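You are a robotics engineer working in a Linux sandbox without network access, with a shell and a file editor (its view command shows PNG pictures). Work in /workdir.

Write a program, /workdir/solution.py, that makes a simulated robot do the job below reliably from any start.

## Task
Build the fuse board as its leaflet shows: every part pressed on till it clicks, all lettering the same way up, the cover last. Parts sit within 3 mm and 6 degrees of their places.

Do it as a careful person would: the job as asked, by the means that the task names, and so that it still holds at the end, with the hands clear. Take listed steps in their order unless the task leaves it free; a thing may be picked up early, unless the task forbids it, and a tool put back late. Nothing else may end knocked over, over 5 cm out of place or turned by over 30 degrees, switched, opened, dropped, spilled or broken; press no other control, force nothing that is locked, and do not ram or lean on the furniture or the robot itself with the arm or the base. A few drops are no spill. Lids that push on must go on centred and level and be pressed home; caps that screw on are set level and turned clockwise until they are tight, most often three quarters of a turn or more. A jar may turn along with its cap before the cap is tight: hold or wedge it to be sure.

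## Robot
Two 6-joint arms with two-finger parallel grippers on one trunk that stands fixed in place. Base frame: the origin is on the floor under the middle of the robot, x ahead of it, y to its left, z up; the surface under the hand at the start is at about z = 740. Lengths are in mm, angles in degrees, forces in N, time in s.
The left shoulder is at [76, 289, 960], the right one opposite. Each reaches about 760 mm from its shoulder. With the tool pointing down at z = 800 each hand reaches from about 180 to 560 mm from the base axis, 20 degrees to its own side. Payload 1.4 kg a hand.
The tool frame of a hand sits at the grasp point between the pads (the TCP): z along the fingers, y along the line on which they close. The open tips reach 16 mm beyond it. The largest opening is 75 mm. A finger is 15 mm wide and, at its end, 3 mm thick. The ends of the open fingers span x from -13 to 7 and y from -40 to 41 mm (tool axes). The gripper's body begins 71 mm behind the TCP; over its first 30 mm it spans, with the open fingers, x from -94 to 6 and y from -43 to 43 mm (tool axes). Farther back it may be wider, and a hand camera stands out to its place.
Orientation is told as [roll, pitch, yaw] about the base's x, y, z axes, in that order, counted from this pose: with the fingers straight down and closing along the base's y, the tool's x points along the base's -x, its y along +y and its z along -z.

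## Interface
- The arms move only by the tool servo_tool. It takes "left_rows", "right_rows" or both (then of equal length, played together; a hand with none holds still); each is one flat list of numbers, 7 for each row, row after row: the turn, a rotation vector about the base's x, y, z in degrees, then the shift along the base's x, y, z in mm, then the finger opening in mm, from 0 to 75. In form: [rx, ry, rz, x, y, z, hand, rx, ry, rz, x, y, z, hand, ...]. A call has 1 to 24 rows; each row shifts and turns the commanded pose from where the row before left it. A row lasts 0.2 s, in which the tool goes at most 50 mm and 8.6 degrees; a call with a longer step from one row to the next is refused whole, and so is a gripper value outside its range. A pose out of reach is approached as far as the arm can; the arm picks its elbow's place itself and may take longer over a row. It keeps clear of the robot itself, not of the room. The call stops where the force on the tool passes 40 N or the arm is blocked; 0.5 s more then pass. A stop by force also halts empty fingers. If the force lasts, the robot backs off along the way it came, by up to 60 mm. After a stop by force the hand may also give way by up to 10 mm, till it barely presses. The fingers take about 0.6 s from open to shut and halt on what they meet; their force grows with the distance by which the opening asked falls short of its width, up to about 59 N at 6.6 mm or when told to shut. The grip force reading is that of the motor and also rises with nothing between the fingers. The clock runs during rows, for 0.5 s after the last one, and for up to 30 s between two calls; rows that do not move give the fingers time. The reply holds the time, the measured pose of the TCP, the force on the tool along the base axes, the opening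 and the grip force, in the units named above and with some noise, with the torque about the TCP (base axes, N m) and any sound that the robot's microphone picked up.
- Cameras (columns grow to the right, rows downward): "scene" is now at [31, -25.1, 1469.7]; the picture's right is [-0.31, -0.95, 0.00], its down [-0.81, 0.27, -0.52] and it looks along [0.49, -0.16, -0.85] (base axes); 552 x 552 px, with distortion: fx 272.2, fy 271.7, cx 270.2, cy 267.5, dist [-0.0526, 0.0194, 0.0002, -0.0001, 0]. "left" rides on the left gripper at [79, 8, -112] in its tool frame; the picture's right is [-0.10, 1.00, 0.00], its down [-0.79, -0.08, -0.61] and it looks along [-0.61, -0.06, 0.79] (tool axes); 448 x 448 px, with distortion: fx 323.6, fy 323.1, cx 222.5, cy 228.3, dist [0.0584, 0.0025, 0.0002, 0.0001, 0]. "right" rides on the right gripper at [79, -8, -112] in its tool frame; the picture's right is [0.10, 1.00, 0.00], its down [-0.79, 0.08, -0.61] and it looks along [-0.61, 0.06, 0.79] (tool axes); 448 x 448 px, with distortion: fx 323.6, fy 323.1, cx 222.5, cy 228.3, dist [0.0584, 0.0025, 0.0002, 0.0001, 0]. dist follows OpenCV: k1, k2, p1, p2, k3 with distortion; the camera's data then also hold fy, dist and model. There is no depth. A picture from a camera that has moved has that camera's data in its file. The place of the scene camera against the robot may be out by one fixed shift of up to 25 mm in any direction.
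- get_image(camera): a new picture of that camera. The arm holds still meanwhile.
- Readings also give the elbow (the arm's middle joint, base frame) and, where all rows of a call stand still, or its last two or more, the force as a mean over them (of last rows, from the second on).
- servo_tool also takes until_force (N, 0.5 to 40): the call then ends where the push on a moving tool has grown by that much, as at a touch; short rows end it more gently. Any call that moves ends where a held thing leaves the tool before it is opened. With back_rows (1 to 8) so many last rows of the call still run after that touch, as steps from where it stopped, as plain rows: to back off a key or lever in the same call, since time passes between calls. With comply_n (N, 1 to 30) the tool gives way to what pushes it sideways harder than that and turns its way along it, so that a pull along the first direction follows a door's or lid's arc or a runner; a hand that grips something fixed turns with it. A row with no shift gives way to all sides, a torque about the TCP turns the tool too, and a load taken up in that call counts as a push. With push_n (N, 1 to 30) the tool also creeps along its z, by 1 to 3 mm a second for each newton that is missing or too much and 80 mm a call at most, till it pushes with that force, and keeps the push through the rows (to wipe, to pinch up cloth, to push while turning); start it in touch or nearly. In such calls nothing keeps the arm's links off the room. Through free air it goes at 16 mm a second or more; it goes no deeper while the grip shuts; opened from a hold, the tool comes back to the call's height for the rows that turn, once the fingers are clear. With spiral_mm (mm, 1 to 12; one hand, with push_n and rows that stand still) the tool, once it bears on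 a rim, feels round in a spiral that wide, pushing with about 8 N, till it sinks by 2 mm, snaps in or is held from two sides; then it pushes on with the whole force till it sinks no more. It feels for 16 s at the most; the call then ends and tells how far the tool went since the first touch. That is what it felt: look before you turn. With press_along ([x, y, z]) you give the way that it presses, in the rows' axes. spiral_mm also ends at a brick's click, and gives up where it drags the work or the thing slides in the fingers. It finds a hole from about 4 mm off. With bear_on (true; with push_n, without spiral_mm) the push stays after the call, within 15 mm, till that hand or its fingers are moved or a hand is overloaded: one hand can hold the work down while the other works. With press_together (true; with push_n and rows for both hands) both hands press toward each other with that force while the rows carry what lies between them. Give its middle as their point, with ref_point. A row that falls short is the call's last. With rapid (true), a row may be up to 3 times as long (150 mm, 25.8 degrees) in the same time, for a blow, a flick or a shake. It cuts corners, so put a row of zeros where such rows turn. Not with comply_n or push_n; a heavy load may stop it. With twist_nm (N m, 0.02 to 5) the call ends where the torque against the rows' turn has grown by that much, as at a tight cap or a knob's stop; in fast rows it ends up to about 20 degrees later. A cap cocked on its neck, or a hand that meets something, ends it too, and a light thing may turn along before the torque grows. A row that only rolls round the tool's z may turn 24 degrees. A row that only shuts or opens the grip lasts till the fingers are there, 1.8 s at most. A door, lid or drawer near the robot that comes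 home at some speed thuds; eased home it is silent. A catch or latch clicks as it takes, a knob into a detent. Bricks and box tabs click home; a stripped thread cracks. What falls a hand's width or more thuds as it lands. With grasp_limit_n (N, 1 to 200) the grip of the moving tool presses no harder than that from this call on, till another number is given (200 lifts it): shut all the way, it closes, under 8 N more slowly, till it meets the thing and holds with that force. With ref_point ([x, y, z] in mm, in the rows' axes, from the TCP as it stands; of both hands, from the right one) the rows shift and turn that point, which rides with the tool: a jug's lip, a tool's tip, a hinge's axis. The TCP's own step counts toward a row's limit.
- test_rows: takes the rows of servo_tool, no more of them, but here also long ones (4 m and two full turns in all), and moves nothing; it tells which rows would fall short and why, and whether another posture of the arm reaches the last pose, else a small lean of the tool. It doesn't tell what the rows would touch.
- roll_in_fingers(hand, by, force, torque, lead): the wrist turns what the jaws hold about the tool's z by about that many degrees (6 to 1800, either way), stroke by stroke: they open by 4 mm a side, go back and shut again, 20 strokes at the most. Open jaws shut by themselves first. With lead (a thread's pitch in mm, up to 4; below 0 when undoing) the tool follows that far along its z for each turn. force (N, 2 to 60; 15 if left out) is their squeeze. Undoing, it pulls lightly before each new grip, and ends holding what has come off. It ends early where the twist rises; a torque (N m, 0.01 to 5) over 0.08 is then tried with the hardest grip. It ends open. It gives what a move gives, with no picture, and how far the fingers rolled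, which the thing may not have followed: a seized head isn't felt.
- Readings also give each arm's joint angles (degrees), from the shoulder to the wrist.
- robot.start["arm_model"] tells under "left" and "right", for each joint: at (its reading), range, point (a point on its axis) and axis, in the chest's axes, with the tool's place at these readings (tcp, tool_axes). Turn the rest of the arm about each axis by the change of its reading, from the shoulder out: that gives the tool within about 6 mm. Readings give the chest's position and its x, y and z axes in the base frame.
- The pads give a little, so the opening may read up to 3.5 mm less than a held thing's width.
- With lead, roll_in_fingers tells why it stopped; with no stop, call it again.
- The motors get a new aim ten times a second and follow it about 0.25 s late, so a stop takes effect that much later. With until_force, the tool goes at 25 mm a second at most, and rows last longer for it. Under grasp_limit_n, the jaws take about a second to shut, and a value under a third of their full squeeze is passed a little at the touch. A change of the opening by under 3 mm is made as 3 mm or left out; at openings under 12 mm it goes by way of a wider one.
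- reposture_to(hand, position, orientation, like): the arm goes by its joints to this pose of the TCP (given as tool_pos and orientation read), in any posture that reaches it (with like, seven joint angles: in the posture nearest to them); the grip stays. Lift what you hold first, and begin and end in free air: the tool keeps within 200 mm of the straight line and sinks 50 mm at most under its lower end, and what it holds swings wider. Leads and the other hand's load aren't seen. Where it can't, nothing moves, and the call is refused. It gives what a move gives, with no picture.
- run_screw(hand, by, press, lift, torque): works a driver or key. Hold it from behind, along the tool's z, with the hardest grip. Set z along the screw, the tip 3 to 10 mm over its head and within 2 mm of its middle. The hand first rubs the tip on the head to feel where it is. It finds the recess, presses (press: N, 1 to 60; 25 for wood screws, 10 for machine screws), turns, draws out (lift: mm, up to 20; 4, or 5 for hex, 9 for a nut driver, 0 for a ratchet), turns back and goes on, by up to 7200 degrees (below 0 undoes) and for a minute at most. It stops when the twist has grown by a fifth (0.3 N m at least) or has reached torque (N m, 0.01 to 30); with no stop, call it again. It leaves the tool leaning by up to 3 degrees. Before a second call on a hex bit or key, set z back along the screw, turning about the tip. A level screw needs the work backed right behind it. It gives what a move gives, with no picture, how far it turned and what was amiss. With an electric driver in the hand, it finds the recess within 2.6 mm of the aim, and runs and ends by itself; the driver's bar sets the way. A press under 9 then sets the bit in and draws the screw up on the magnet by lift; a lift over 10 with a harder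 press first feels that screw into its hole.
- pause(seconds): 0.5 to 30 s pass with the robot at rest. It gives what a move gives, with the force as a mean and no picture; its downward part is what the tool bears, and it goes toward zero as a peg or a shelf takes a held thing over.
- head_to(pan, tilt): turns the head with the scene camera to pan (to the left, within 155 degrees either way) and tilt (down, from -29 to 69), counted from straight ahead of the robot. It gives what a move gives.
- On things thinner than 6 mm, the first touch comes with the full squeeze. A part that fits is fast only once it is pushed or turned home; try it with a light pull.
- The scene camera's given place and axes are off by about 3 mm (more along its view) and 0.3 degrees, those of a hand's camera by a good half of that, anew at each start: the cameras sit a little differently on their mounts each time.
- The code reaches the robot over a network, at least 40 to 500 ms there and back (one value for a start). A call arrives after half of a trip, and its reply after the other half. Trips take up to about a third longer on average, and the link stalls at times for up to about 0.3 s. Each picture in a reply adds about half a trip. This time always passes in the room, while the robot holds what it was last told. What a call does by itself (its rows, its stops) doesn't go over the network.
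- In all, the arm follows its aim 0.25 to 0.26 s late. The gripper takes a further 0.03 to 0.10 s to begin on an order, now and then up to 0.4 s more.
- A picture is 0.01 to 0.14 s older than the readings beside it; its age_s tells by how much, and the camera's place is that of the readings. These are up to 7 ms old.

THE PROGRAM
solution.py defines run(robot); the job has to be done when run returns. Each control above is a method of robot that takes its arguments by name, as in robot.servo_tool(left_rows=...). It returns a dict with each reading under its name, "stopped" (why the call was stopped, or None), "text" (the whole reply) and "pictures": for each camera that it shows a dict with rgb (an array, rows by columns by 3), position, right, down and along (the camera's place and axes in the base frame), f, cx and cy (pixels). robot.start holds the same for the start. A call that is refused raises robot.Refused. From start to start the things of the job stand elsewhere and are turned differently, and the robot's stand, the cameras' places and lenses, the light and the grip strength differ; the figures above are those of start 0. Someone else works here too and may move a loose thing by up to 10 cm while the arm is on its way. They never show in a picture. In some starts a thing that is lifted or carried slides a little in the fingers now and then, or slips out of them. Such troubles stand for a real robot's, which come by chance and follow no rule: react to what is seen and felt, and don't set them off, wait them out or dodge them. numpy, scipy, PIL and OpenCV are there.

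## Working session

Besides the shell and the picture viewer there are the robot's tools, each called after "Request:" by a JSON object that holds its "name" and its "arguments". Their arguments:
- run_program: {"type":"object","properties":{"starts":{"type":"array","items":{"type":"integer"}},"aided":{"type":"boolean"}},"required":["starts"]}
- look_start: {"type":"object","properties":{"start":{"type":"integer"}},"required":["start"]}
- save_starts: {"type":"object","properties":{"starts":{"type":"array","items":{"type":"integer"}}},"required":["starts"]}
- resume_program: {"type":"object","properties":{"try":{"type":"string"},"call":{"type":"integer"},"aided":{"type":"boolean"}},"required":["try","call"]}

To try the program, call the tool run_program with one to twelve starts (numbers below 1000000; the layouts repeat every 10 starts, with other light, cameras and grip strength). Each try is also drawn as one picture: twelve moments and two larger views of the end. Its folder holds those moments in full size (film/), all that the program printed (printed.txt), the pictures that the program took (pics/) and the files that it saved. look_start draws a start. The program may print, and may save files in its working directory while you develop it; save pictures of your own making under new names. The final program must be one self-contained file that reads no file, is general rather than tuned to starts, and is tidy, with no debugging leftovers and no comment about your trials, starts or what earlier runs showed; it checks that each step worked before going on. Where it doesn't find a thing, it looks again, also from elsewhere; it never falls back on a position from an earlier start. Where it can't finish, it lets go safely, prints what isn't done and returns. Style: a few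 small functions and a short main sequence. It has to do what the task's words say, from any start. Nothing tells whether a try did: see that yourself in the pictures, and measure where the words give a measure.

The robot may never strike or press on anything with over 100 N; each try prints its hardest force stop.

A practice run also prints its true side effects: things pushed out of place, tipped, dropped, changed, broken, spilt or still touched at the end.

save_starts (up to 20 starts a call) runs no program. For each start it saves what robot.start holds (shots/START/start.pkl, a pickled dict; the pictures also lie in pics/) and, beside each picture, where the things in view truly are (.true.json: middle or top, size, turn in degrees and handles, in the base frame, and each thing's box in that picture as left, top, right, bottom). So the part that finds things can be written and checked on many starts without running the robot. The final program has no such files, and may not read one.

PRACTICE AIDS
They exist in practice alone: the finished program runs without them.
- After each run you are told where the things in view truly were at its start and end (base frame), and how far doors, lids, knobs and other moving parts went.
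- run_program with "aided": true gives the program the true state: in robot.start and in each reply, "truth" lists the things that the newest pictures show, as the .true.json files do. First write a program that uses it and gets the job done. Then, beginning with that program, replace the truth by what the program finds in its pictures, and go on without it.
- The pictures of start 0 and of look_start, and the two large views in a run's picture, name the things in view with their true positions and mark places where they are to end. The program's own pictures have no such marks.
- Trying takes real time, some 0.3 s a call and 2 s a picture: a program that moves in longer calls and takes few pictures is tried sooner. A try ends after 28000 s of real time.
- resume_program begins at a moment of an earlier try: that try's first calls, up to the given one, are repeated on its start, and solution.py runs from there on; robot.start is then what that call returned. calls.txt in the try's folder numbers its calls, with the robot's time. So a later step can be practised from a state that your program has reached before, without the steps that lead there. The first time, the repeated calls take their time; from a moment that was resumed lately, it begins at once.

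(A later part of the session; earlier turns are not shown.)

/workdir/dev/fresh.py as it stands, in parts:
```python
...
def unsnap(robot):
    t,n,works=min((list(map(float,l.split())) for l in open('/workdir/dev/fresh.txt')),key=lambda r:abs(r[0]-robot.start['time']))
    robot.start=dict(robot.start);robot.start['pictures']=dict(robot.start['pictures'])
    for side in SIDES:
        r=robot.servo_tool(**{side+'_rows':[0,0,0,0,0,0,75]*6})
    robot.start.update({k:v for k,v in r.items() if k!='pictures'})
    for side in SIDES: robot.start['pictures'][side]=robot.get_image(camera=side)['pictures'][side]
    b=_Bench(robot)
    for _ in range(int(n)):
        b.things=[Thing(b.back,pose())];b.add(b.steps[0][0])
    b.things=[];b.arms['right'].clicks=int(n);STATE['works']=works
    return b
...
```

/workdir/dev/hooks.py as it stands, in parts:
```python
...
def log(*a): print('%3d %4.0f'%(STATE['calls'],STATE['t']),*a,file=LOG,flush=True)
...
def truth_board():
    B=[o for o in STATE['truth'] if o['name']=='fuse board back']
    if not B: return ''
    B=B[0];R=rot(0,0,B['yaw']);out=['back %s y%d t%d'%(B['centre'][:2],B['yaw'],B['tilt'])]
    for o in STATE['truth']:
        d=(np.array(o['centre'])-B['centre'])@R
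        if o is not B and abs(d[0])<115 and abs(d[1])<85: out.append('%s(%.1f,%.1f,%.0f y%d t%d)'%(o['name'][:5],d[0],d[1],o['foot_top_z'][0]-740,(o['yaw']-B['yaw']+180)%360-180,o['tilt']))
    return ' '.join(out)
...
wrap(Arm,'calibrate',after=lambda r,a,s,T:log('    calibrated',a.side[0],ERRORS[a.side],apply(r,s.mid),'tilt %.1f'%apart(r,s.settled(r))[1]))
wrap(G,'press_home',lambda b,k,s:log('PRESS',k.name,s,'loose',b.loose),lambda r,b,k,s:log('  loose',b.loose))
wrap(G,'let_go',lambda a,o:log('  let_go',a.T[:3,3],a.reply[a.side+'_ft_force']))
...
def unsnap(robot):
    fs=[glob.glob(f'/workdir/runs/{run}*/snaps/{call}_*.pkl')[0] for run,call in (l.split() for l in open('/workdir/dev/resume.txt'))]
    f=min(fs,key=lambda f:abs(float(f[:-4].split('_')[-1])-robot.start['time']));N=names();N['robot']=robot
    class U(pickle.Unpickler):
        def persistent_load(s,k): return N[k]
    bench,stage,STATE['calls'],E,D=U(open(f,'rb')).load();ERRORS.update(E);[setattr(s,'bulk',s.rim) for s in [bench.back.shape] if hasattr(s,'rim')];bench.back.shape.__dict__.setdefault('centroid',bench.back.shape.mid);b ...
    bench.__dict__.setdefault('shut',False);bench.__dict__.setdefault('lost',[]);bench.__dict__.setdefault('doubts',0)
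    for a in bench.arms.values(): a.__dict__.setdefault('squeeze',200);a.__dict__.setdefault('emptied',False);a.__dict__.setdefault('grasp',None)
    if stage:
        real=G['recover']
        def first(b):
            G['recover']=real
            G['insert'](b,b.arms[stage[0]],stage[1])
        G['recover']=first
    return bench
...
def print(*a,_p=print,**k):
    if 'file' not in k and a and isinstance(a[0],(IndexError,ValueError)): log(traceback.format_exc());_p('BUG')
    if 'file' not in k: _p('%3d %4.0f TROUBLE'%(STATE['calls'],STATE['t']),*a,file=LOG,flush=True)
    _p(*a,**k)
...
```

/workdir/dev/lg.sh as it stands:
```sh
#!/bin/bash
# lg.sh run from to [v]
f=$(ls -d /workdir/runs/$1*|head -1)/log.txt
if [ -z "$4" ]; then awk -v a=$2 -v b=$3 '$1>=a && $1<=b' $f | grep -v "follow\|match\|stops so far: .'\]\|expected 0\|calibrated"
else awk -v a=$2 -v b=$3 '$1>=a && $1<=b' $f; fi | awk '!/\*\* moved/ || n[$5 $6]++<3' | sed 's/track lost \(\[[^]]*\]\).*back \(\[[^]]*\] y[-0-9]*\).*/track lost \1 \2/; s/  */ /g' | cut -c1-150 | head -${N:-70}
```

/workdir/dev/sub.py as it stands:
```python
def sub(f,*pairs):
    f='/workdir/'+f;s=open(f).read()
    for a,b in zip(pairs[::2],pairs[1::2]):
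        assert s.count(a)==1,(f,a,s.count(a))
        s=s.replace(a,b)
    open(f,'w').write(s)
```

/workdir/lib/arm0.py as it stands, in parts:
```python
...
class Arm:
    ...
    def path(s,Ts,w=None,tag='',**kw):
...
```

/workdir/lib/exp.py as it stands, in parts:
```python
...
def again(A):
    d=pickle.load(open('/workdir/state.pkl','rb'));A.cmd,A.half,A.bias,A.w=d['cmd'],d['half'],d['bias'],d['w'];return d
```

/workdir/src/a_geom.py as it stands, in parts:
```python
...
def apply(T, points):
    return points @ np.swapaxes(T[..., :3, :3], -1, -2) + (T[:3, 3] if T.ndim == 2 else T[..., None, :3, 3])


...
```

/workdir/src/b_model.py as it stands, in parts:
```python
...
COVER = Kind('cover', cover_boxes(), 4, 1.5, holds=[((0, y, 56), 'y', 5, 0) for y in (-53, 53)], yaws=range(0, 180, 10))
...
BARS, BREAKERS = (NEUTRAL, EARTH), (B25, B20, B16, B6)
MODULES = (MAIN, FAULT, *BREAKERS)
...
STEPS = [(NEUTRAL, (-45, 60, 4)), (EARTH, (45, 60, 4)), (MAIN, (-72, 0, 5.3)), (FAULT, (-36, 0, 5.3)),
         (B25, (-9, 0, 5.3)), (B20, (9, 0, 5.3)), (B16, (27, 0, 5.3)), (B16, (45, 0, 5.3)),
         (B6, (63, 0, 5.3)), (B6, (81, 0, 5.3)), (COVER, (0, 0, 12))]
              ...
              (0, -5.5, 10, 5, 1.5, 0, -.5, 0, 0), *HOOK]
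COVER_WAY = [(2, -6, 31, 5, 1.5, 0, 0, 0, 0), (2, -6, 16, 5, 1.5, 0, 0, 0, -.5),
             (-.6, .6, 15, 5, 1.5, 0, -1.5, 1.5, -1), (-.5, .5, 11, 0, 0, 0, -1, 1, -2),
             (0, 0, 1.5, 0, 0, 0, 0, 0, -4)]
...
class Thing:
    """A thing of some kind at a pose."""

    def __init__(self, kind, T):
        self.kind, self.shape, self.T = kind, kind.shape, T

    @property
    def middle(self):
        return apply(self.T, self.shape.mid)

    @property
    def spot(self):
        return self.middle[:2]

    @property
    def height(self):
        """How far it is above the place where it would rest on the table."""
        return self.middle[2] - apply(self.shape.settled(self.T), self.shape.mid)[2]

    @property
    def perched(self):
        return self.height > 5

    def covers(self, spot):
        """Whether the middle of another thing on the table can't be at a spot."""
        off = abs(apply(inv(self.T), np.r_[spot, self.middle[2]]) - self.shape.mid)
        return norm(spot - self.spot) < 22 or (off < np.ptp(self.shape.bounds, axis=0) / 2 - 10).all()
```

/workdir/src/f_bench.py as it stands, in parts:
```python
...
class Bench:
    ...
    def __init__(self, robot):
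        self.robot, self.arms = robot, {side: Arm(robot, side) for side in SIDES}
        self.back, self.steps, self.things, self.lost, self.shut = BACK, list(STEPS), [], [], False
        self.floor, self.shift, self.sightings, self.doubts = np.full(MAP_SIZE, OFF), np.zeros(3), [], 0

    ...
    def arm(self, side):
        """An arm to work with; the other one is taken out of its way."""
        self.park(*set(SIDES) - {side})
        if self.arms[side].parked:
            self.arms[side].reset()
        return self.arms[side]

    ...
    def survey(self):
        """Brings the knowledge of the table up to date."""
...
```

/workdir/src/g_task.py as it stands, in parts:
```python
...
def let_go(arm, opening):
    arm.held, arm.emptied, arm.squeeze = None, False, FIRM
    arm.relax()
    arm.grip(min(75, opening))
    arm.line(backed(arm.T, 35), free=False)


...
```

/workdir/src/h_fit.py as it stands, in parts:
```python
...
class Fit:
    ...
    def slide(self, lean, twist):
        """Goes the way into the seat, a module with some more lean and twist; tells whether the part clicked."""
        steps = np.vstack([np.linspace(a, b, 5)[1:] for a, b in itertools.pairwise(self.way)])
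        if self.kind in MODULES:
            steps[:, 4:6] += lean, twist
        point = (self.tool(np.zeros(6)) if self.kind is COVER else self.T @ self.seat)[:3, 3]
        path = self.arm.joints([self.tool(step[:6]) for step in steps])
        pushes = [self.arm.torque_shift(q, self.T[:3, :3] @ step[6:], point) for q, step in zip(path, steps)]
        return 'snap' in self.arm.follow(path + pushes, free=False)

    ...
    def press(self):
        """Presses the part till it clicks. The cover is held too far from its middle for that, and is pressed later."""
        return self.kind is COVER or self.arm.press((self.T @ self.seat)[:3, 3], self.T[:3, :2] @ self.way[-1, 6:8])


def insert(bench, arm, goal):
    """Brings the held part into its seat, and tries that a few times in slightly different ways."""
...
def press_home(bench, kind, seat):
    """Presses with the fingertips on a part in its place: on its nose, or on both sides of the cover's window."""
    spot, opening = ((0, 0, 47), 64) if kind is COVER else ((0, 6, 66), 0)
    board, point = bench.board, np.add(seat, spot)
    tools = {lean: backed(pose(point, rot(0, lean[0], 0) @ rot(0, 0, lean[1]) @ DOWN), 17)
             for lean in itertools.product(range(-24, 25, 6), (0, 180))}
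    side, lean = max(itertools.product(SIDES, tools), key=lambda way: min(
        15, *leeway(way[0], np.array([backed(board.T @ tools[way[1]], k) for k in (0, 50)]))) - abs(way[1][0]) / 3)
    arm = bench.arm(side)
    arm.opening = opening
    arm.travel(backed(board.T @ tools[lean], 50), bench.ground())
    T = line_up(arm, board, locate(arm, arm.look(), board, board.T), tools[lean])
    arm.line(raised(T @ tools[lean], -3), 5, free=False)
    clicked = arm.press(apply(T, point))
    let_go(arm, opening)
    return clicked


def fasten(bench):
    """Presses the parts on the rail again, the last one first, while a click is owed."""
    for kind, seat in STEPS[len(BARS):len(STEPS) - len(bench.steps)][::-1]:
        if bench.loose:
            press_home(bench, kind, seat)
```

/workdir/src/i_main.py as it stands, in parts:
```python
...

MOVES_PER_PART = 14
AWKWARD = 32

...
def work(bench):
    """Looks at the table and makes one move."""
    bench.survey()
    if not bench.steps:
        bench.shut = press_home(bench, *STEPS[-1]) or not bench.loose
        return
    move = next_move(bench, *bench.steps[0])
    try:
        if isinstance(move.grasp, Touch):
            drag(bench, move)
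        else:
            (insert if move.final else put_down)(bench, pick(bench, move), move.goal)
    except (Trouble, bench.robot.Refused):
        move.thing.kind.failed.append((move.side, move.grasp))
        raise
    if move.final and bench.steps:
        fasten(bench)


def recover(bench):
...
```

Request:
{"name": "resume_program", "arguments": {"try": "053_start307", "call": 780, "aided": true}}

```text
start 307: the program ran to its end; ended at 1907 s after 65 calls; force stops 1, the hardest at 40 N; side effects: none; picture: runs/058_start307/film.png
truly, at the start (base frame, mm): fuse board back middle [494.0, -150.0, 752.0], turned 1.0 degrees; blue neutral bar middle [333.0, -211.0, 746.0], turned -89.0 degrees; green earth bar middle [321.0, -3.0, 746.0], turned -167.0 degrees; main isolator middle [585.0, -462.0, 758.0], turned 102.0 degrees; fault current breaker middle [569.0, -316.0, 758.0], turned 20.0 degrees; yellow lever breaker middle [456.0, -19.0, 778.0], turned -83.0 degrees; blue lever breaker middle [558.0, 104.0, 778.0], turned -113.0 degrees; black lever breaker middle [591.0, -12.0, 778.0], turned -107.0 degrees; black lever breaker middle [418.0, 74.0, 778.0], turned -66.0 degrees; green lever breaker middle [719.0, 132.0, 778.0], turned -63.0 degrees; green lever breaker middle [517.0, 46.0, 778.0], turned -101.0 degrees; fuse board cover middle [370.0, -415.0, 771.0], turned 82.0 degrees; screw foot middle [405.0, 330.0, 766.0], turned -90.0 degrees; screw foot middle [485.0, 330.0, 766.0], turned -90.0 degrees; thick pine block middle [445.0, 370.0, 753.0], turned -90.0 degrees; screw foot middle [405.0, 410.0, 766.0], turned -90.0 degrees
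truly, at the end (base frame, mm): fuse board back middle [471.0, -167.0, 752.0], turned -80.0 degrees; main isolator middle [458.0, -96.0, 783.0], turned -78.0 degrees; fault current breaker middle [464.0, -132.0, 783.0], turned -79.0 degrees; yellow lever breaker middle [469.0, -159.0, 783.0], turned -80.0 degrees; blue lever breaker middle [472.0, -176.0, 783.0], turned -80.0 degrees; black lever breaker middle [479.0, -211.0, 783.0], turned -81.0 degrees; black lever breaker middle [475.0, -194.0, 783.0], turned -81.0 degrees; green lever breaker middle [485.0, -247.0, 783.0], turned -81.0 degrees; green lever breaker middle [482.0, -229.0, 783.0], turned -81.0 degrees; fuse board cover middle [471.0, -167.0, 784.0], turned -80.0 degrees; screw foot middle [405.0, 410.0, 766.0], turned -90.0 degrees; screw foot middle [405.0, 330.0, 766.0], turned -90.0 degrees; thick pine block middle [445.0, 370.0, 753.0], turned -90.0 degrees; screw foot middle [485.0, 410.0, 766.0], turned -90.0 degrees; screw foot middle [485.0, 330.0, 766.0], turned -90.0 degrees; cabinet floor panel middle [464.0, 650.0, 749.0], turned -90.0 degrees
The fuse board is built.
calls 65 t 1907.3 cpu 12
```

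```bash
cd /workdir; N=70 dev/lg.sh 058 0 200 | cut -c1-170; grep "track" runs/058_start307/log.txt | head -1
```

```text
 8 1788 track lost [] [470.0, -167.0] y-80
 12 1801 mount right [-3. 0.5 1.5]
 12 1801 identify board 0.63 [ 470. -156.4 780.2] off [-0. 5.6] yaw -82 up 1.00 ['fuse board [470.0, -167.0] y-80 t0 z740.0', 'fault curre [464.0, -13
 14 1807 mount right [-3.5 1. 2.5]
 14 1807 identify cover 0.70 [ 364.1 -419. 772.6] off [-9.9 2.3] yaw 79 up 1.00 ['fuse board [370.0, -415.0] y82 t0 z740.0'] pic 14
 18 1817 track lost [] [470.0, -167.0] y-80
 18 1817 PICK cover [ 366.5 -421.2] right y 0.0 lean 0 cost 1
 22 1827 identify cover 0.59 [ 367.9 -413.3 769.6] off [-0. 0.] yaw 79 up 1.00 ['fuse board [370.0, -415.0] y82 t0 z740.0'] pic 22
 30 1840 held w 5.3 [ 0.2 0.1 1.8 -1. 1.4 -0.1]
 30 1840 INSERT cover q [ 12.1 29.5 104.6 44.6 90.2 93. ]
 33 1848 off [ 6.9 -11.4 73.7] [470.0, -167.0] y-80 t t0) fuse (7.8,-13.6,80 y2 t3)
 36 1853 off [-1. -5.8 32. ] [470.0, -167.0] y-80 t 1 t0) fuse (2.9,-6.6,36 y0 t3)
 38 1858 off [-0. 1.1 1.4] [470.0, -167.0] y-80 t -1 t0) fuse (0.2,1.0,12 y0 t1)
 40 1858 peek (40, 'right', 14) [ 422.8 -176.5 820.2] ['fuse board [471.0, -167.0] y-80 t0 z740.0', 'main isolat [458.0, -96.0] y-78 t0 z745.0', 'faul
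 40 1858 let_go [ 422.8 -176.5 820.2] [-2.9, 0.4, 6.1]
 43 1865 -> True
 46 1872 track lost [] [471.0, -167.0] y-80
 46 1872 PRESS cover (0, 0, 12) loose 1
 59 1897 !! servo_tool ['heard: snap'] None
 61 1897 peek (61, 'right', 19) [ 468.9 -169. 808.8] ['fuse board [471.0, -167.0] y-80 t0 z740.0', 'main isolat [458.0, -96.0] y-78 t0 z745.0', 'fault
 61 1897 let_go [ 468.9 -169. 808.8] [8.6, 3.6, 27.2]
 64 1902 loose 0
 65 1907 TROUBLE The fuse board is built.
 65 1907 TROUBLE calls 65 t 1907.3 cpu 12
  8 1788   track lost [] shift [0. 0. 0.] back [470.0, -167.0] y-80 t0 blue (-45.3,59.8,3 y0 t0) green(45.1,60.1,3 y0 t0) main (-72.2,-0.5,5 y2 t0) fault(-35.5,0.2,5 y1 t0) yello(-8.1,0.4,5 y0 t0) blue (9.2,0.4,5 y0 t0) black(44.7,0.2,5 y-1 t0) black(27.5,0.2,5 y-1 t0) green(81.4,0.9,5 y-1 t0) green(63.1,1.1,5 y-1 t0)
```

```bash
cd /workdir; cat > dev/x9.py <<'EOF'
def run(robot):
    r=robot.get_image(camera='scene');STATE['truth']=r['truth'];print(truth_board());print([o for o in r['truth'] if 'cover' in o['name']]);print(robot.start['text'][:600])
EOF
python3 build.py dev/truth.py dev/hooks.py dev/x9.py; grep -n "TOUCHES" src/d_plan.py
```

```text
built 1820 lines
10:TOUCHES = [(lean, 0, 0) for lean in range(-40, 21, 10)] + [(-40, 10, 2), (-40, 18, 4), (-44, 10, 7), (-44, 18, 8)]
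208:    touches = [Touch(thing, heading, *way) for heading in range(0, 360, 20) for way in TOUCHES]
```

Request:
{"name": "resume_program", "arguments": {"try": "053_start307", "call": 798, "aided": true}}

```text
start 307: the program ran to its end; ended at 1818 s after 1 calls; force stops 0; side effects: wf cover is still touched; picture: runs/059_start307/film.png
truly, at the start (base frame, mm): fuse board back middle [494.0, -150.0, 752.0], turned 1.0 degrees; blue neutral bar middle [333.0, -211.0, 746.0], turned -89.0 degrees; green earth bar middle [321.0, -3.0, 746.0], turned -167.0 degrees; main isolator middle [585.0, -462.0, 758.0], turned 102.0 degrees; fault current breaker middle [569.0, -316.0, 758.0], turned 20.0 degrees; yellow lever breaker middle [456.0, -19.0, 778.0], turned -83.0 degrees; blue lever breaker middle [558.0, 104.0, 778.0], turned -113.0 degrees; black lever breaker middle [591.0, -12.0, 778.0], turned -107.0 degrees; black lever breaker middle [418.0, 74.0, 778.0], turned -66.0 degrees; green lever breaker middle [719.0, 132.0, 778.0], turned -63.0 degrees; green lever breaker middle [517.0, 46.0, 778.0], turned -101.0 degrees; fuse board cover middle [370.0, -415.0, 771.0], turned 82.0 degrees; screw foot middle [405.0, 330.0, 766.0], turned -90.0 degrees; screw foot middle [485.0, 330.0, 766.0], turned -90.0 degrees; thick pine block middle [445.0, 370.0, 753.0], turned -90.0 degrees; screw foot middle [405.0, 410.0, 766.0], turned -90.0 degrees
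truly, at the end (base frame, mm): fuse board back middle [470.0, -167.0, 752.0], turned -80.0 degrees; blue neutral bar middle [521.0, -112.0, 757.0], turned -80.0 degrees; main isolator middle [457.0, -96.0, 783.0], turned -78.0 degrees; fault current breaker middle [464.0, -132.0, 783.0], turned -79.0 degrees; yellow lever breaker middle [469.0, -159.0, 783.0], turned -80.0 degrees; blue lever breaker middle [472.0, -176.0, 783.0], turned -80.0 degrees; black lever breaker middle [479.0, -211.0, 783.0], turned -81.0 degrees; black lever breaker middle [475.0, -194.0, 783.0], turned -81.0 degrees; green lever breaker middle [485.0, -247.0, 783.0], turned -81.0 degrees; green lever breaker middle [482.0, -229.0, 783.0], turned -81.0 degrees; fuse board cover middle [472.0, -168.0, 798.0], turned -80.0 degrees; screw foot middle [405.0, 410.0, 766.0], turned -90.0 degrees; screw foot middle [405.0, 330.0, 766.0], turned -90.0 degrees; thick pine block middle [445.0, 370.0, 753.0], turned -90.0 degrees; screw foot middle [485.0, 410.0, 766.0], turned -90.0 degrees; screw foot middle [485.0, 330.0, 766.0], turned -90.0 degrees
back [470.0, -167.0] y-80 t0 blue (-45.3,59.8,3 y0 t0) main (-72.2,-0.5,5 y2 t0) fault(-35.5,0.2,5 y1 t0) yello(-8.1,0.4,5 y0 t0) blue (9.2,0.4,5 y0 t0) black(44.9,1.2,5 y-1 t0) black(27.5,0.2,5 y-1 t0) green(81.4,0.9,5 y-1 t0) green(63.1,1.1,5 y-1 t0) fuse (1.3,1.8,25 y0 t1)
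[{'name': 'fuse board cover', 'centre': [472.0, -168.0, 798.0], 'size': [218.0, 162.0, 63.0], 'yaw': -80.0, 'tilt': 1, 'foot_top_z': [765.0, 831.0]}]
taken
```

```bash
cd /workdir; cat > dev/cov.py <<'EOF'
import glob,re,sys
for r in sys.argv[1:]:
  for f in sorted(glob.glob(f'/workdir/runs/{r}*/log.txt')):
    L=open(f).read().split('\n')
    for i,l in enumerate(L):
        if 'INSERT cover' in l:
            out=[]
            for k in L[i+1:]:
                if '-> True' in k or 'TROUBLE' in k: out.append('OK' if 'True' in k else 'FAIL');break
                if '   off' in k: out.append(re.findall(r'\(([^()]*)\)',k)[-1])
                if 'heard' in k: out.append(k.split('heard')[1][:8])
            print(f.split('/')[3][:3],f.split('/')[3][9:],' '.join(L[i-1].split()[5:])[-28:],'q6',l.split()[-1],' | '.join(out[1:]))
EOF
python3 dev/cov.py 045 052 054 058 | cut -c1-200
```

```text
045 80 0.4 -0.4 -1.1 -0.1 0.9 -0.1] q6 86.8] 1.7,-3.9,30 y-180 t6 | -0.9,0.4,13 y-180 t0 | OK
045 81 [-0.1 0.3 0.1 -0.2 0.2 -0. ] q6 -60.3] -0.5,-6.1,33 y-180 t4 | -1.1,0.9,13 y179 t0 | OK
045 82 [-1.4 0. -0.2 0.5 -0.3 0.4] q6 90.4] 2.5,-6.7,33 y-180 t4 | 0.2,1.0,13 y-180 t0 | OK
045 83 [ 1.8 -0.5 0.5 0.1 0.3 0.1] q6 -74.6] 6.1,-4.5,33 y1 t5 | 0.0,0.0,12 y1 t1 | OK
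045 84 [ 1.3 0. -0.2 -0. 0. -0.1] q6 95.2] -1.9,-5.7,34 y1 t6 | 1.0,-0.3,12 y0 t1 | OK
045 85 [-0.4 -0.4 2.2 -0. -0.4 0.1] q6 -76.7] 1.7,-4.7,35 y1 t5 | -1.0,0.3,12 y1 t1 | OK
045 86  1.2 -0.6 0.7 -0.1 0.2 -0.3] q6 -81.4] -0.1,-4.1,35 y-180 t4 | 0.0,0.0,13 y179 t0 | OK
045 87 [ 1.4 0.9 0.5 -0.3 -0.2 0. ] q6 95.9] 3.0,-6.6,34 y0 t4 | 0.2,1.0,13 y0 t1 | OK
045 88 .4 -0.2 -1.2 -0.4 -0.5 -0. ] q6 -78.5] 1.3,-6.6,35 y-180 t4 | 1.0,-0.3,13 y179 t0 | OK
045 90 -0.4 1.1 0.7 -0.2 -0.6 -0. ] q6 82.1] -0.1,-3.2,29 y0 t7 | 0.9,-0.4,12 y0 t1 | OK
045 91 [ 0.5 -0.4 -0.3 0. 0.2 -0.1] q6 -61.7] -0.4,-7.1,34 y-179 t4 | -0.1,1.0,13 y-180 t0 | OK
052 105 [ 1.8 -1. 1. 0. 1.3 -0.3] q6 85.4] 1.8,-3.8,32 y-180 t6 | 0.9,-0.3,13 y179 t1 | OK
052 110  0.7 -0.2 1.6 -0.2 0.8 -0.2] q6 86.1] 0.2,-2.2,28 y-179 t7 | 0.0,0.0,13 y-180 t0 | OK
052 114 [ 1.5 -0.6 -0.2 0.1 0.2 0.1] q6 ] -0.4,-5.1,33 y0 t5 | 0.0,0.0,12 y0 t1 | OK
052 116 [ 0.7 -0. 0.5 0.1 0. 0.2] q6 -78.7] -3.1,-4.4,35 y-180 t4 | -0.7,1.2,12 y-180 t1 | OK
052 119 [ 1.8 -0.5 1. 0. 0. 0.1] q6 -61.7] 0.3,-6.0,34 y-180 t4 | 0.0,0.0,12 y-180 t0 | OK
052 150 [ 1.8 -0.9 1. 0. 0.7 -0.6] q6 88.7] -0.4,-4.1,33 y179 t6 | -0.6,1.3,13 y-180 t0 | OK
052 161 [ 2.2 -0.5 0.7 0.2 0.3 -0.2] q6 ] 0.3,-5.0,33 y-180 t5 | 0.0,0.0,13 y-180 t0 | OK
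052 195  0.6 -0.3 1.6 -0.5 1.8 -0.6] q6 ] 3.5,-3.6,34 y-180 t6 | -0.8,1.1,13 y-180 t0 | OK
052 197 [-0.9 0.8 2.1 -1.2 1.7 -0.2] q6 97.5] 3.9,-6.8,39 y-1 t3 | 0.0,0.0,12 y-1 t1 | OK
052 204 [ 1.7 0.1 0.7 -0. 0.1 0.1] q6 98.4] 0.2,-3.2,33 y0 t6 | 1.0,-0.2,13 y0 t0 | OK
052 218 [-1.5 0.7 0.5 -0.1 -0.1 0.1] q6 88.5] 2.3,-6.8,32 y-180 t4 | 0.0,0.0,13 y-180 t0 | OK
052 89 [ 3. -0.4 0.5 0.1 -0. -0.2] q6 ] 0.5,-4.4,33 y-1 t6 | 0.0,0.0,13 y0 t0 | OK
054 306 [ 0.6 -1. 0.7 -0.1 0.6 -0.2] q6 89.2] 1.2,-5.3,35 y0 t4 | 0.0,0.0,13 y0 t0 | OK
054 307 [-0.3 0.7 1.1 0.1 -0.1 0.3] q6 89.2] 3.9,-5.1,35 y0 t4 | 0.2,1.0,13 y1 t0 | OK
058 307 [ 0.2 0.1 1.8 -1. 1.4 -0.1] q6 ] 2.9,-6.6,36 y0 t3 | 0.2,1.0,12 y0 t1 | OK
```

```bash
cd /workdir; for f in runs/0[345]*/log.txt; do grep -H "heard.*pop" $f | head -2 | cut -c1-110; done | sed 's/runs.//; s/.log.txt//' | tail -22; grep -h "PRESS" runs/0[45]*/log.txt | grep -v cover | wc -l; for f in runs/0[45]*/log.txt; do grep -q "PRESS [^c]" $f && echo $f $(grep "PRESS [^c]\|  loose" $f | awk '{print $3,$4,$NF}' | head -12 | tr '\n' ';'); done | cut -c1-220
```

```text
040_start56:417  891    !! servo_tool ['heard: snap, pop'] None
040_start58:406  949    !! servo_tool ['heard: snap, pop'] None
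041_start63:341  697    !! servo_tool ['heard: pop'] None
041_start67:526 1171    !! servo_tool ['heard: snap, pop, pop'] None
041_start68:313  641    !! servo_tool ['heard: snap, pop'] None
044_start71:418  867    !! servo_tool ['heard: snap, pop'] None
044_start77:392  888    !! servo_tool ['heard: snap, pop'] None
045_start80:471  987    !! servo_tool ['heard: snap, pop'] None
045_start81:341  736    !! servo_tool ['heard: snap, pop'] None
045_start82:367  757    !! servo_tool ['heard: snap, pop'] None
045_start84:423  835    !! servo_tool ['heard: snap, pop'] None
045_start86:347  716    !! servo_tool ['heard: snap, pop'] None
045_start90:402  996    !! servo_tool ['heard: snap, pop'] None
052_start116:344  770    !! servo_tool ['heard: snap, pop'] None
052_start116:374  828    !! servo_tool ['heard: snap, pop'] None
052_start119:616 1252    !! servo_tool ['heard: pop'] None
052_start161:448  959    !! servo_tool ['heard: snap, pop'] None
052_start204:496  987    !! servo_tool ['heard: snap, pop'] None
052_start218:372  830    !! servo_tool ['heard: snap, pop'] None
052_start218:457 1003    !! servo_tool ['heard: snap, pop'] None
054_start306:330  717    !! servo_tool ['heard: snap, pop'] None
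054_start307:473 1065    !! servo_tool ['heard: snap, pop'] None
1
runs/041_start63/log.txt PRESS fault 1;loose 0 0;loose 0 0;
```

```bash
cd /workdir; dev/lg.sh 045_start80 462 480 v | cut -c1-140; echo; dev/lg.sh 052_start119 606 630 | cut -c1-140; grep -h "heard" runs/0[45]*/log.txt | sed 's/.*heard/heard/; s/\] .*//' | sort | uniq -c | sort -rn | head -20
```

```text
462 971 match board81 0.60 [ 1.9 -0.8 -0.2 -0.3 0.1 0.1] pic 462
462 971 match black breaker 0.57 [ 0.9 -0.8 0.1 0. -0.4 -0.5] pic 462
462 971 off [ 6.2 1.5 89.1] [442.0, -118.0] y110 t 1 t0) black(33.6,1.6,94 y0 t1)
463 973 follow 1 1 r black err [-0.7 -1. -0. ] [-0.08 -0.36 0.6 -0.28 -0.06 -0.09] F [-8.5, -6.3, -2.1]
464 975 follow 7 1 r black err [ 0.1 -0.1 0.1] [ 0. -0.09 0.14 -0.16 0.05 0.1 ] F [0.0, -0.5, 1.8]
465 975 match board81 0.61 [-1.6 2.2 0.4 -0.1 0. 0.1] pic 465
465 975 match black breaker 0.67 [ 0.2 0.4 -0.2 -0.6 0.1 -0.2] pic 465
465 975 off [ 3.2 0.1 23.9] [442.0, -118.0] y110 t 1 t0) black(31.0,0.4,29 y0 t2)
467 982 follow 24 0 r black err [ 6.2 4.3 12.8] [-0. -1.02 -1.41 0.87 -0.01 -0.12] F [-0.4, 0.8, 9.3]
468 982 match board81 0.61 [-1.5 -2. -0.7 0.2 0.1 0.3] pic 468
468 982 match black breaker 0.71 [-0.1 -0. 0.2 -0.2 -0.3 -0.1] pic 468
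468 982 off [1. 0.7 0.7] [441.0, -119.0] y111 t 0 t0) black(27.9,0.0,6 y-1 t0)
469 984 follow 1 0 r black err [12.9 5.5 24.3] [ 0.19 -2.55 -1.41 0.52 1.43 -0.09] F [-2.6, 0.1, 11.7]
470 986 follow 1 0 r black err [17.7 6. 32.2] [ 0.19 -3.33 -1.95 0.89 2.22 0.02] F [-1.7, 1.0, 15.5]
471 987 !! servo_tool ['heard: snap, pop'] None
471 987 follow 1 0 r black err [22.7 6.4 39.2] [ 0.15 -4.25 -2.06 0.76 2.96 0.09] F [4.8, 3.2, 20.4]
471 987 let_go [429.5 -91.3 811.2] [4.8, 3.2, 20.4]
472 988 !! servo_tool ['heard: snap'] None
474 992 follow 4 0 r - err [-0.5 -1. -1.6] [-0.08 -0.02 0.41 -0.3 -0.02 -0.08] F [-0.8, 0.5, -4.5]
474 992 -> True
476 998 follow 22 1 r - err [-0.4 -0.6 -0.6] [-0.17 -0.16 0.28 -0.31 -0.04 -0.17] F [4.9, -2.9, 3.4]
478 999 track lost [] [441.0, -119.0] y111
478 999 PICK black breaker [508.9 34.4] left y -7.5 lean 8 cost 7
480 1010 follow 20 1 l - err [ 3.9 -4. -4.1] [ 0.13 0.43 0.29 -1.78 -0.35 -0.26] F [-13.7, 4.7, -3.4]

606 1230 mount right [-1.5 0.5 -1. ]
610 1236 held w 44.6 [-0. -0.1 -0.9 0.4 0. 0.3]
610 1236 INSERT green breaker q [-1.7 34.7 98.3 44.5 90. 91.1]
612 1242 off [ 4.8 -3.7 94. ] [469.0, -186.0] y-93 t 0 t2) green(63.1,0.3,5 y-1 t0)
615 1246 off [ 6.5 0.5 23.2] [469.0, -186.0] y-93 t 1 t1) green(63.1,0.3,5 y-1 t0)
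616 1252 !! servo_tool ['heard: pop'] None
618 1253 off [-0.1 0.4 -0.5] [469.0, -186.0] y-93 t 1 t1) green(63.1,0.3,5 y-1 t0)
619 1254 !! servo_tool ['heard: snap, snap'] None
619 1254 let_go [ 464. -269.3 805.4] [4.8, -2.7, 13.1]
622 1259 -> True
625 1265 track lost [] [469.0, -186.0] y-93
625 1265 PICK cover [ 390. -429.2] right y 0.0 lean 0 cost 1
628 1271 identify cover 0.38 [ 389.7 -465.4 769.6] off [ 3.1 -32.8] yaw 95 up 1.00 [] pic 628
    476 heard: snap'
     19 heard: snap, pop'
      5 heard: thud'
      2 heard: thud, thud', 'stopped in row 6 (right hand): the held thing left the tool; the commanded pose is now the measured one'
      2 heard: pop'
      1 heard: thud', 'stopped in row 10 (right hand): the held thing left the tool; the commanded pose is now the measured one'
      1 heard: snap, snap'
      1 heard: snap, pop, pop'
      1 heard: snap', 'stopped in row 5 (right hand): the force on the tool passed its limit at 40 N (the readings are from after the stop); the commanded pose is now the measured one'
```

```bash
cd /workdir; cat > /tmp/e5.py <<'EOF'
import sys; sys.path.insert(0,'/workdir/dev')
from sub import sub
sub('src/f_bench.py',
'''    @property
    def loose(self):
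        """How many of the parts on the board have not clicked."""
        return max(0, len(STEPS) - len(self.steps) - sum(arm.clicks for arm in self.arms.values()))
''','''    @property
    def clicks(self):
        return sum(arm.clicks for arm in self.arms.values())

    @property
    def fitted(self):
        """The steps that are done; the cover's counts only once it is pressed home."""
        return STEPS[:len(STEPS) - max(len(self.steps), not self.shut)]

    @property
    def loose(self):
        """Whether a fitted part has not clicked, or has popped off again."""
        return self.clicks < len(self.fitted)
''')
sub('src/h_fit.py',
'''        """Goes the way into the seat, a module with some more lean and twist; tells whether the part clicked."""
        steps = np.vstack([np.linspace(a, b, 5)[1:] for a, b in itertools.pairwise(self.way)])
        if self.kind in MODULES:
            steps[:, 4:6] += lean, twist
''','''        """Goes the way into the seat, with some more lean and twist; tells whether the part clicked."""
        steps = np.vstack([np.linspace(a, b, 5)[1:] for a, b in itertools.pairwise(self.way)])
        if self.kind in MODULES:
            steps[:, 4:6] += lean, twist
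        elif self.kind is COVER:
            steps[:, 3:5] *= 1 + lean / 4
''',
'''    """Presses with the fingertips on a part in its place: on its nose, or on both sides of the cover's window."""
    spot, opening = ((0, 0, 47), 64) if kind is COVER else ((0, 6, 66), 0)
''','''    """Presses with the fingertips on a part in its place: on its top, or on both sides of the cover's window."""
    spot, opening = ((0, 0, 47), 64) if kind is COVER else ((0, 0, 28) if kind in BARS else (0, 6, 66), 0)
''',
'''    """Presses the parts on the rail again, the last one first, while a click is owed."""
    for kind, seat in STEPS[len(BARS):len(STEPS) - len(bench.steps)][::-1]:
        if bench.loose:
''','''    """Presses the fitted parts again, the last one first, while a click is owed."""
    for kind, seat in bench.fitted[::-1]:
        if bench.loose and (bench.steps or kind in MODULES):
''')
sub('src/b_model.py',
'''COVER_WAY = [(2, -6, 31, 5, 1.5, 0, 0, 0, 0), (2, -6, 16, 5, 1.5, 0, 0, 0, -.5),
             (-.6, .6, 15, 5, 1.5, 0, -1.5, 1.5, -1),''','''COVER_WAY = [(2, -6, 31, 5.5, 1.5, 0, 0, 0, 0), (2, -6, 16, 5.5, 1.5, 0, 0, 0, -.5),
             (-.6, .6, 15, 5.5, 1.5, 0, -1.5, 1.5, -1),''')
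sub('src/i_main.py',
'''    bench.survey()
    if not bench.steps:
        bench.shut = press_home(bench, *STEPS[-1]) or not bench.loose
        return
''','''    bench.survey()
    fasten(bench)
    if not bench.steps:
        bench.shut = bench.clicks >= len(STEPS) or press_home(bench, *STEPS[-1])
        return
''',
'''        raise
    if move.final and bench.steps:
        fasten(bench)
''','''        raise
''')
EOF
python3 /tmp/e5.py; sed -n 38,100p src/i_main.py
```

```text
    if move.cost == np.inf:
        raise Trouble(f'no way is found to take the {kind.name}')
    return move


def work(bench):
    """Looks at the table and makes one move."""
    bench.survey()
    fasten(bench)
    if not bench.steps:
        bench.shut = bench.clicks >= len(STEPS) or press_home(bench, *STEPS[-1])
        return
    move = next_move(bench, *bench.steps[0])
    try:
        if isinstance(move.grasp, Touch):
            drag(bench, move)
        else:
            (insert if move.final else put_down)(bench, pick(bench, move), move.goal)
    except (Trouble, bench.robot.Refused):
        move.thing.kind.failed.append((move.side, move.grasp))
        raise


def recover(bench):
    """Puts what is still held back where it came from, and frees the hands."""
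    for arm in bench.arms.values():
        if arm.held and arm.width > 2 and not arm.emptied:
            put_back(bench, arm)
        elif arm.opening == 0:
            if arm.held:
                bench.forget(Thing(arm.held[0].kind, arm.T @ arm.held[1]))
            let_go(arm, arm.width + 16)


def clear_hands(bench):
    bench.park(*SIDES)


def attempt(action, bench):
    """Does something, and tells whether that went without trouble."""
    try:
        recover(bench)
        action(bench)
        return True
    except (Trouble, bench.robot.Refused, IndexError, ValueError) as trouble:
        print(trouble)
        return False


def run(robot):
    bench, moves = Bench(robot), Counter()
    while not bench.shut and moves[len(bench.steps)] < MOVES_PER_PART:
        moves[len(bench.steps)] += 1
        attempt(work, bench)
    for _ in range(3):
        if attempt(clear_hands, bench):
            break
    if bench.steps:
        print('Not fitted: ' + ', '.join(kind.name for kind, _ in bench.steps))
    else:
        print('Not every part was heard to click.' if bench.loose else 'The fuse board is built.')
```

```bash
cd /workdir; cat > /tmp/e6.py <<'EOF'
import sys; sys.path.insert(0,'/workdir/dev')
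from sub import sub
sub('src/f_bench.py',
'''    def clicks(self):
        return sum(arm.clicks for arm in self.arms.values())

    @property
    def fitted(self):
        """The steps that are done; the cover's counts only once it is pressed home."""
        return STEPS[:len(STEPS) - max(len(self.steps), not self.shut)]

    @property
    def loose(self):
        """Whether a fitted part has not clicked, or has popped off again."""
        return self.clicks < len(self.fitted)
''','''    def clicks(self):
        """How many parts have clicked on and have not popped off again."""
        return sum(arm.clicks for arm in self.arms.values())

    @property
    def fitted(self):
        return STEPS[:len(STEPS) - len(self.steps)]
''',
'self.lost, self.shut = ','self.lost, self.built = ')
sub('src/h_fit.py',
'''    clicked = arm.press(apply(T, point))
    let_go(arm, opening)
    return clicked


def fasten(bench):
    """Presses the fitted parts again, the last one first, while a click is owed."""
    for kind, seat in bench.fitted[::-1]:
        if bench.loose and (bench.steps or kind in MODULES):
            press_home(bench, kind, seat)
''','''    arm.press(apply(T, point))
    let_go(arm, opening)


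def fasten(bench, clicks):
    """Presses the fitted parts again, the last one first, till that many have clicked."""
    for kind, seat in bench.fitted[::-1]:
        if bench.clicks < clicks and (bench.steps or kind in MODULES):
            press_home(bench, kind, seat)


def close(bench):
    """Presses the cover home, once all that lies under it is fast."""
    fasten(bench, len(STEPS) - 1)
    press_home(bench, *STEPS[-1])
    fasten(bench, len(STEPS))
    bench.built = bench.clicks >= len(STEPS)
''')
sub('src/i_main.py',
'''    fasten(bench)
    if not bench.steps:
        bench.shut = bench.clicks >= len(STEPS) or press_home(bench, *STEPS[-1])
        return
''','''    if not bench.steps:
        return close(bench)
    fasten(bench, len(bench.fitted))
''',
'''MOVES_PER_PART = 14
''','''MOVES_PER_PART, CLOSING_TRIES = 14, 5
''',
'''    while not bench.shut and moves[len(bench.steps)] < MOVES_PER_PART:''',
'''    while not bench.built and moves[len(bench.steps)] < (MOVES_PER_PART if bench.steps else CLOSING_TRIES):''',
'''print('Not every part was heard to click.' if bench.loose else 'The fuse board is built.')''',
'''print('The fuse board is built.' if bench.built else 'Not every part was heard to click.')''')
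sub('dev/hooks.py',"""'loose',b.loose),lambda r,b,k,s:log('  loose',b.loose))""","""'clicks',b.clicks),lambda r,b,k,s:log('  clicks',b.clicks))""",
"setdefault('shut',False)","setdefault('built',False)")
EOF
python3 /tmp/e6.py; grep -n "\.shut\|\.loose" src/*.py dev/hooks.py dev/fresh.py tplan.py
cat > dev/x10.py <<'EOF'
# exercises fasten on everything: pretends that a click is owed once
_fasten=fasten
def fasten(bench,clicks):
    if not STATE.get(('done',len(bench.steps))):
        STATE[('done',len(bench.steps))]=1;_fasten(bench,99)
    _fasten(bench,clicks)
EOF
python3 build.py dev/truth.py dev/hooks.py dev/fresh.py dev/x10.py
```

```text
built 1860 lines
```

Request:
{"name": "resume_program", "arguments": {"try": "053_start307", "call": 780, "aided": true}}

```text
start 307: the program ran to its end; ended at 2395 s after 332 calls; force stops 0; side effects: none; picture: runs/060_start307/film.png
truly, at the start (base frame, mm): fuse board back middle [494.0, -150.0, 752.0], turned 1.0 degrees; blue neutral bar middle [333.0, -211.0, 746.0], turned -89.0 degrees; green earth bar middle [321.0, -3.0, 746.0], turned -167.0 degrees; main isolator middle [585.0, -462.0, 758.0], turned 102.0 degrees; fault current breaker middle [569.0, -316.0, 758.0], turned 20.0 degrees; yellow lever breaker middle [456.0, -19.0, 778.0], turned -83.0 degrees; blue lever breaker middle [558.0, 104.0, 778.0], turned -113.0 degrees; black lever breaker middle [591.0, -12.0, 778.0], turned -107.0 degrees; black lever breaker middle [418.0, 74.0, 778.0], turned -66.0 degrees; green lever breaker middle [719.0, 132.0, 778.0], turned -63.0 degrees; green lever breaker middle [517.0, 46.0, 778.0], turned -101.0 degrees; fuse board cover middle [370.0, -415.0, 771.0], turned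 82.0 degrees; screw foot middle [405.0, 330.0, 766.0], turned -90.0 degrees; screw foot middle [485.0, 330.0, 766.0], turned -90.0 degrees; thick pine block middle [445.0, 370.0, 753.0], turned -90.0 degrees; screw foot middle [405.0, 410.0, 766.0], turned -90.0 degrees
truly, at the end (base frame, mm): fuse board back middle [470.0, -167.0, 752.0], turned -80.0 degrees; main isolator middle [457.0, -96.0, 783.0], turned -79.0 degrees; fault current breaker middle [463.0, -132.0, 783.0], turned -79.0 degrees; yellow lever breaker middle [468.0, -159.0, 783.0], turned -80.0 degrees; blue lever breaker middle [471.0, -176.0, 783.0], turned -80.0 degrees; black lever breaker middle [478.0, -212.0, 783.0], turned -81.0 degrees; black lever breaker middle [475.0, -194.0, 783.0], turned -81.0 degrees; green lever breaker middle [484.0, -247.0, 783.0], turned -81.0 degrees; green lever breaker middle [481.0, -229.0, 783.0], turned -81.0 degrees; fuse board cover middle [470.0, -167.0, 785.0], turned -80.0 degrees; screw foot middle [405.0, 410.0, 766.0], turned -90.0 degrees; fuse board leaflet middle [787.0, -229.0, 873.0], turned -83.0 degrees; screw foot middle [405.0, 330.0, 766.0], turned -90.0 degrees; thick pine block middle [445.0, 370.0, 753.0], turned -90.0 degrees; screw foot middle [485.0, 410.0, 766.0], turned -90.0 degrees; screw foot middle [485.0, 330.0, 766.0], turned -90.0 degrees
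the right arm fell short
the right arm fell short
calls 332 t 2395.2 cpu 20
```

```bash
cd /workdir; N=200 dev/lg.sh 060 0 900 | grep -v peek | cut -c1-120 | grep -v "clicks 1[01]$" ; grep PRESS runs/060*/log.txt | wc -l; grep "track" runs/060_start307/log.txt | tail -1
```

```text
 8 1788 track lost [] [470.0, -167.0] y-80
 12 1801 mount right [-3. 1. 2.5]
 12 1801 identify board 0.63 [ 470. -155.9 779. ] off [-0. 6.1] yaw -82 up 1.00 ['fuse board [470.0, -167.0] y-80 t0 z74
 14 1808 identify cover 0.70 [ 364.9 -418.5 773.9] off [-9.1 2.7] yaw 79 up 1.00 ['fuse board [370.0, -415.0] y82 t0 z74
 18 1817 track lost [] [470.0, -167.0] y-80
 34 1849 !! servo_tool ['stopped in row 7 (right hand): the arm was blocked (hand on something outside); the commanded p
 37 1850 let_go [ 490.9 -247.5 827.5] [0.3, -0.5, 1.4]
 58 1887 !! servo_tool ['stopped in row 7 (right hand): the arm was blocked (hand on something outside); the commanded p
 61 1888 let_go [ 488. -228.9 827.5] [-1.1, 0.4, 1.7]
 81 1923 !! servo_tool ['stopped in row 7 (right hand): the arm was blocked (hand on something outside); the commanded p
 84 1924 let_go [ 485.1 -211.5 827.6] [-0.4, 1.2, 3.3]
104 1959 !! servo_tool ['stopped in row 7 (right hand): the arm was blocked (hand on something outside); the commanded p
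107 1960 let_go [ 484.7 -193.6 827.8] [-0.1, -0.2, 1.3]
128 1995 let_go [ 481.9 -173.5 827. ] [6.0, 2.2, 6.3]
156 2057 let_go [ 539. -120.9 824.8] [6.0, 1.7, -1.2]
160 2065 !! servo_tool ['right hand out of reach, approached as far as the arm can: row 5 (row 5: the arm is stretched; 
161 2066 TROUBLE the right arm fell short
163 2066 let_go [ 702.3 -39. 1073.3] [4.7, 0.1, 0.3]
169 2080 track lost [] [470.0, -167.0] y-80
169 2080 PICK cover [ 366.5 -421.2] right y 0.0 lean 0 cost 1
173 2090 identify cover 0.59 [ 368.9 -414.1 770.5] off [-0. -0.1] yaw 80 up 1.00 ['fuse board [370.0, -415.0] y82 t0 z74
181 2102 held w 5.3 [-1.5 0.8 0.4 0.4 -0.8 0.3]
181 2102 INSERT cover q [ 11.4 28.7 106.6 42. 88.1 91.8]
184 2111 off [ 4.7 -10.9 70. ] [470.0, -167.0] y-80 t t0) fuse (5.8,-13.2,73 y3 t5)
187 2116 off [ 2.6 -8.4 26.5] [470.0, -167.0] y-80 t 1 t0) fuse (3.4,-9.7,32 y0 t4)
189 2121 off [ 0.7 -0.3 0.6] [470.0, -167.0] y-80 t -1 t0) fuse (0.0,0.0,12 y0 t1)
191 2121 let_go [ 420.4 -174.8 818.9] [1.9, -0.2, 8.0]
194 2128 -> True
197 2134 track lost [] [470.0, -167.0] y-80
213 2165 !! servo_tool ['stopped in row 6 (right hand): the arm was blocked (hand on something outside); the commanded p
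216 2166 let_go [ 489.6 -246.8 828.3] [-0.3, 0.4, 1.2]
239 2203 let_go [ 494.5 -223.2 827.4] [4.2, 1.3, 5.0]
267 2264 let_go [ 558.3 -185. 838.7] [4.4, 0.3, -0.2]
295 2325 let_go [ 536.8 -172.5 837.2] [3.2, 1.1, 2.0]
322 2380 let_go [ 510.5 -167.4 849. ] [-0.3, 1.0, 2.0]
326 2388 !! servo_tool ['right hand out of reach, approached as far as the arm can: row 5 (row 5: the arm is stretched; 
327 2389 TROUBLE the right arm fell short
329 2389 let_go [ 663.7 -103.8 1086.7] [-3.3, -1.7, -1.0]
332 2395 TROUBLE calls 332 t 2395.2 cpu 20
13
197 2134   track lost [] shift [-2.6 -4.9 -2.2] back [470.0, -167.0] y-80 t0 main (-72.2,-0.5,5 y2 t0) fault(-35.5,0.2,5 y1 t0) yello(-8.1,0.4,5 y0 t0) blue (9.2,0.4,5 y0 t0) black(44.7,0.2,5 y-1 t0) black(27.5,0.2,5 y-1 t0) green(81.4,0.9,5 y-1 t0) green(63.0,0.1,5 y-1 t0) fuse (0.0,0.0,13 y0 t0)
```

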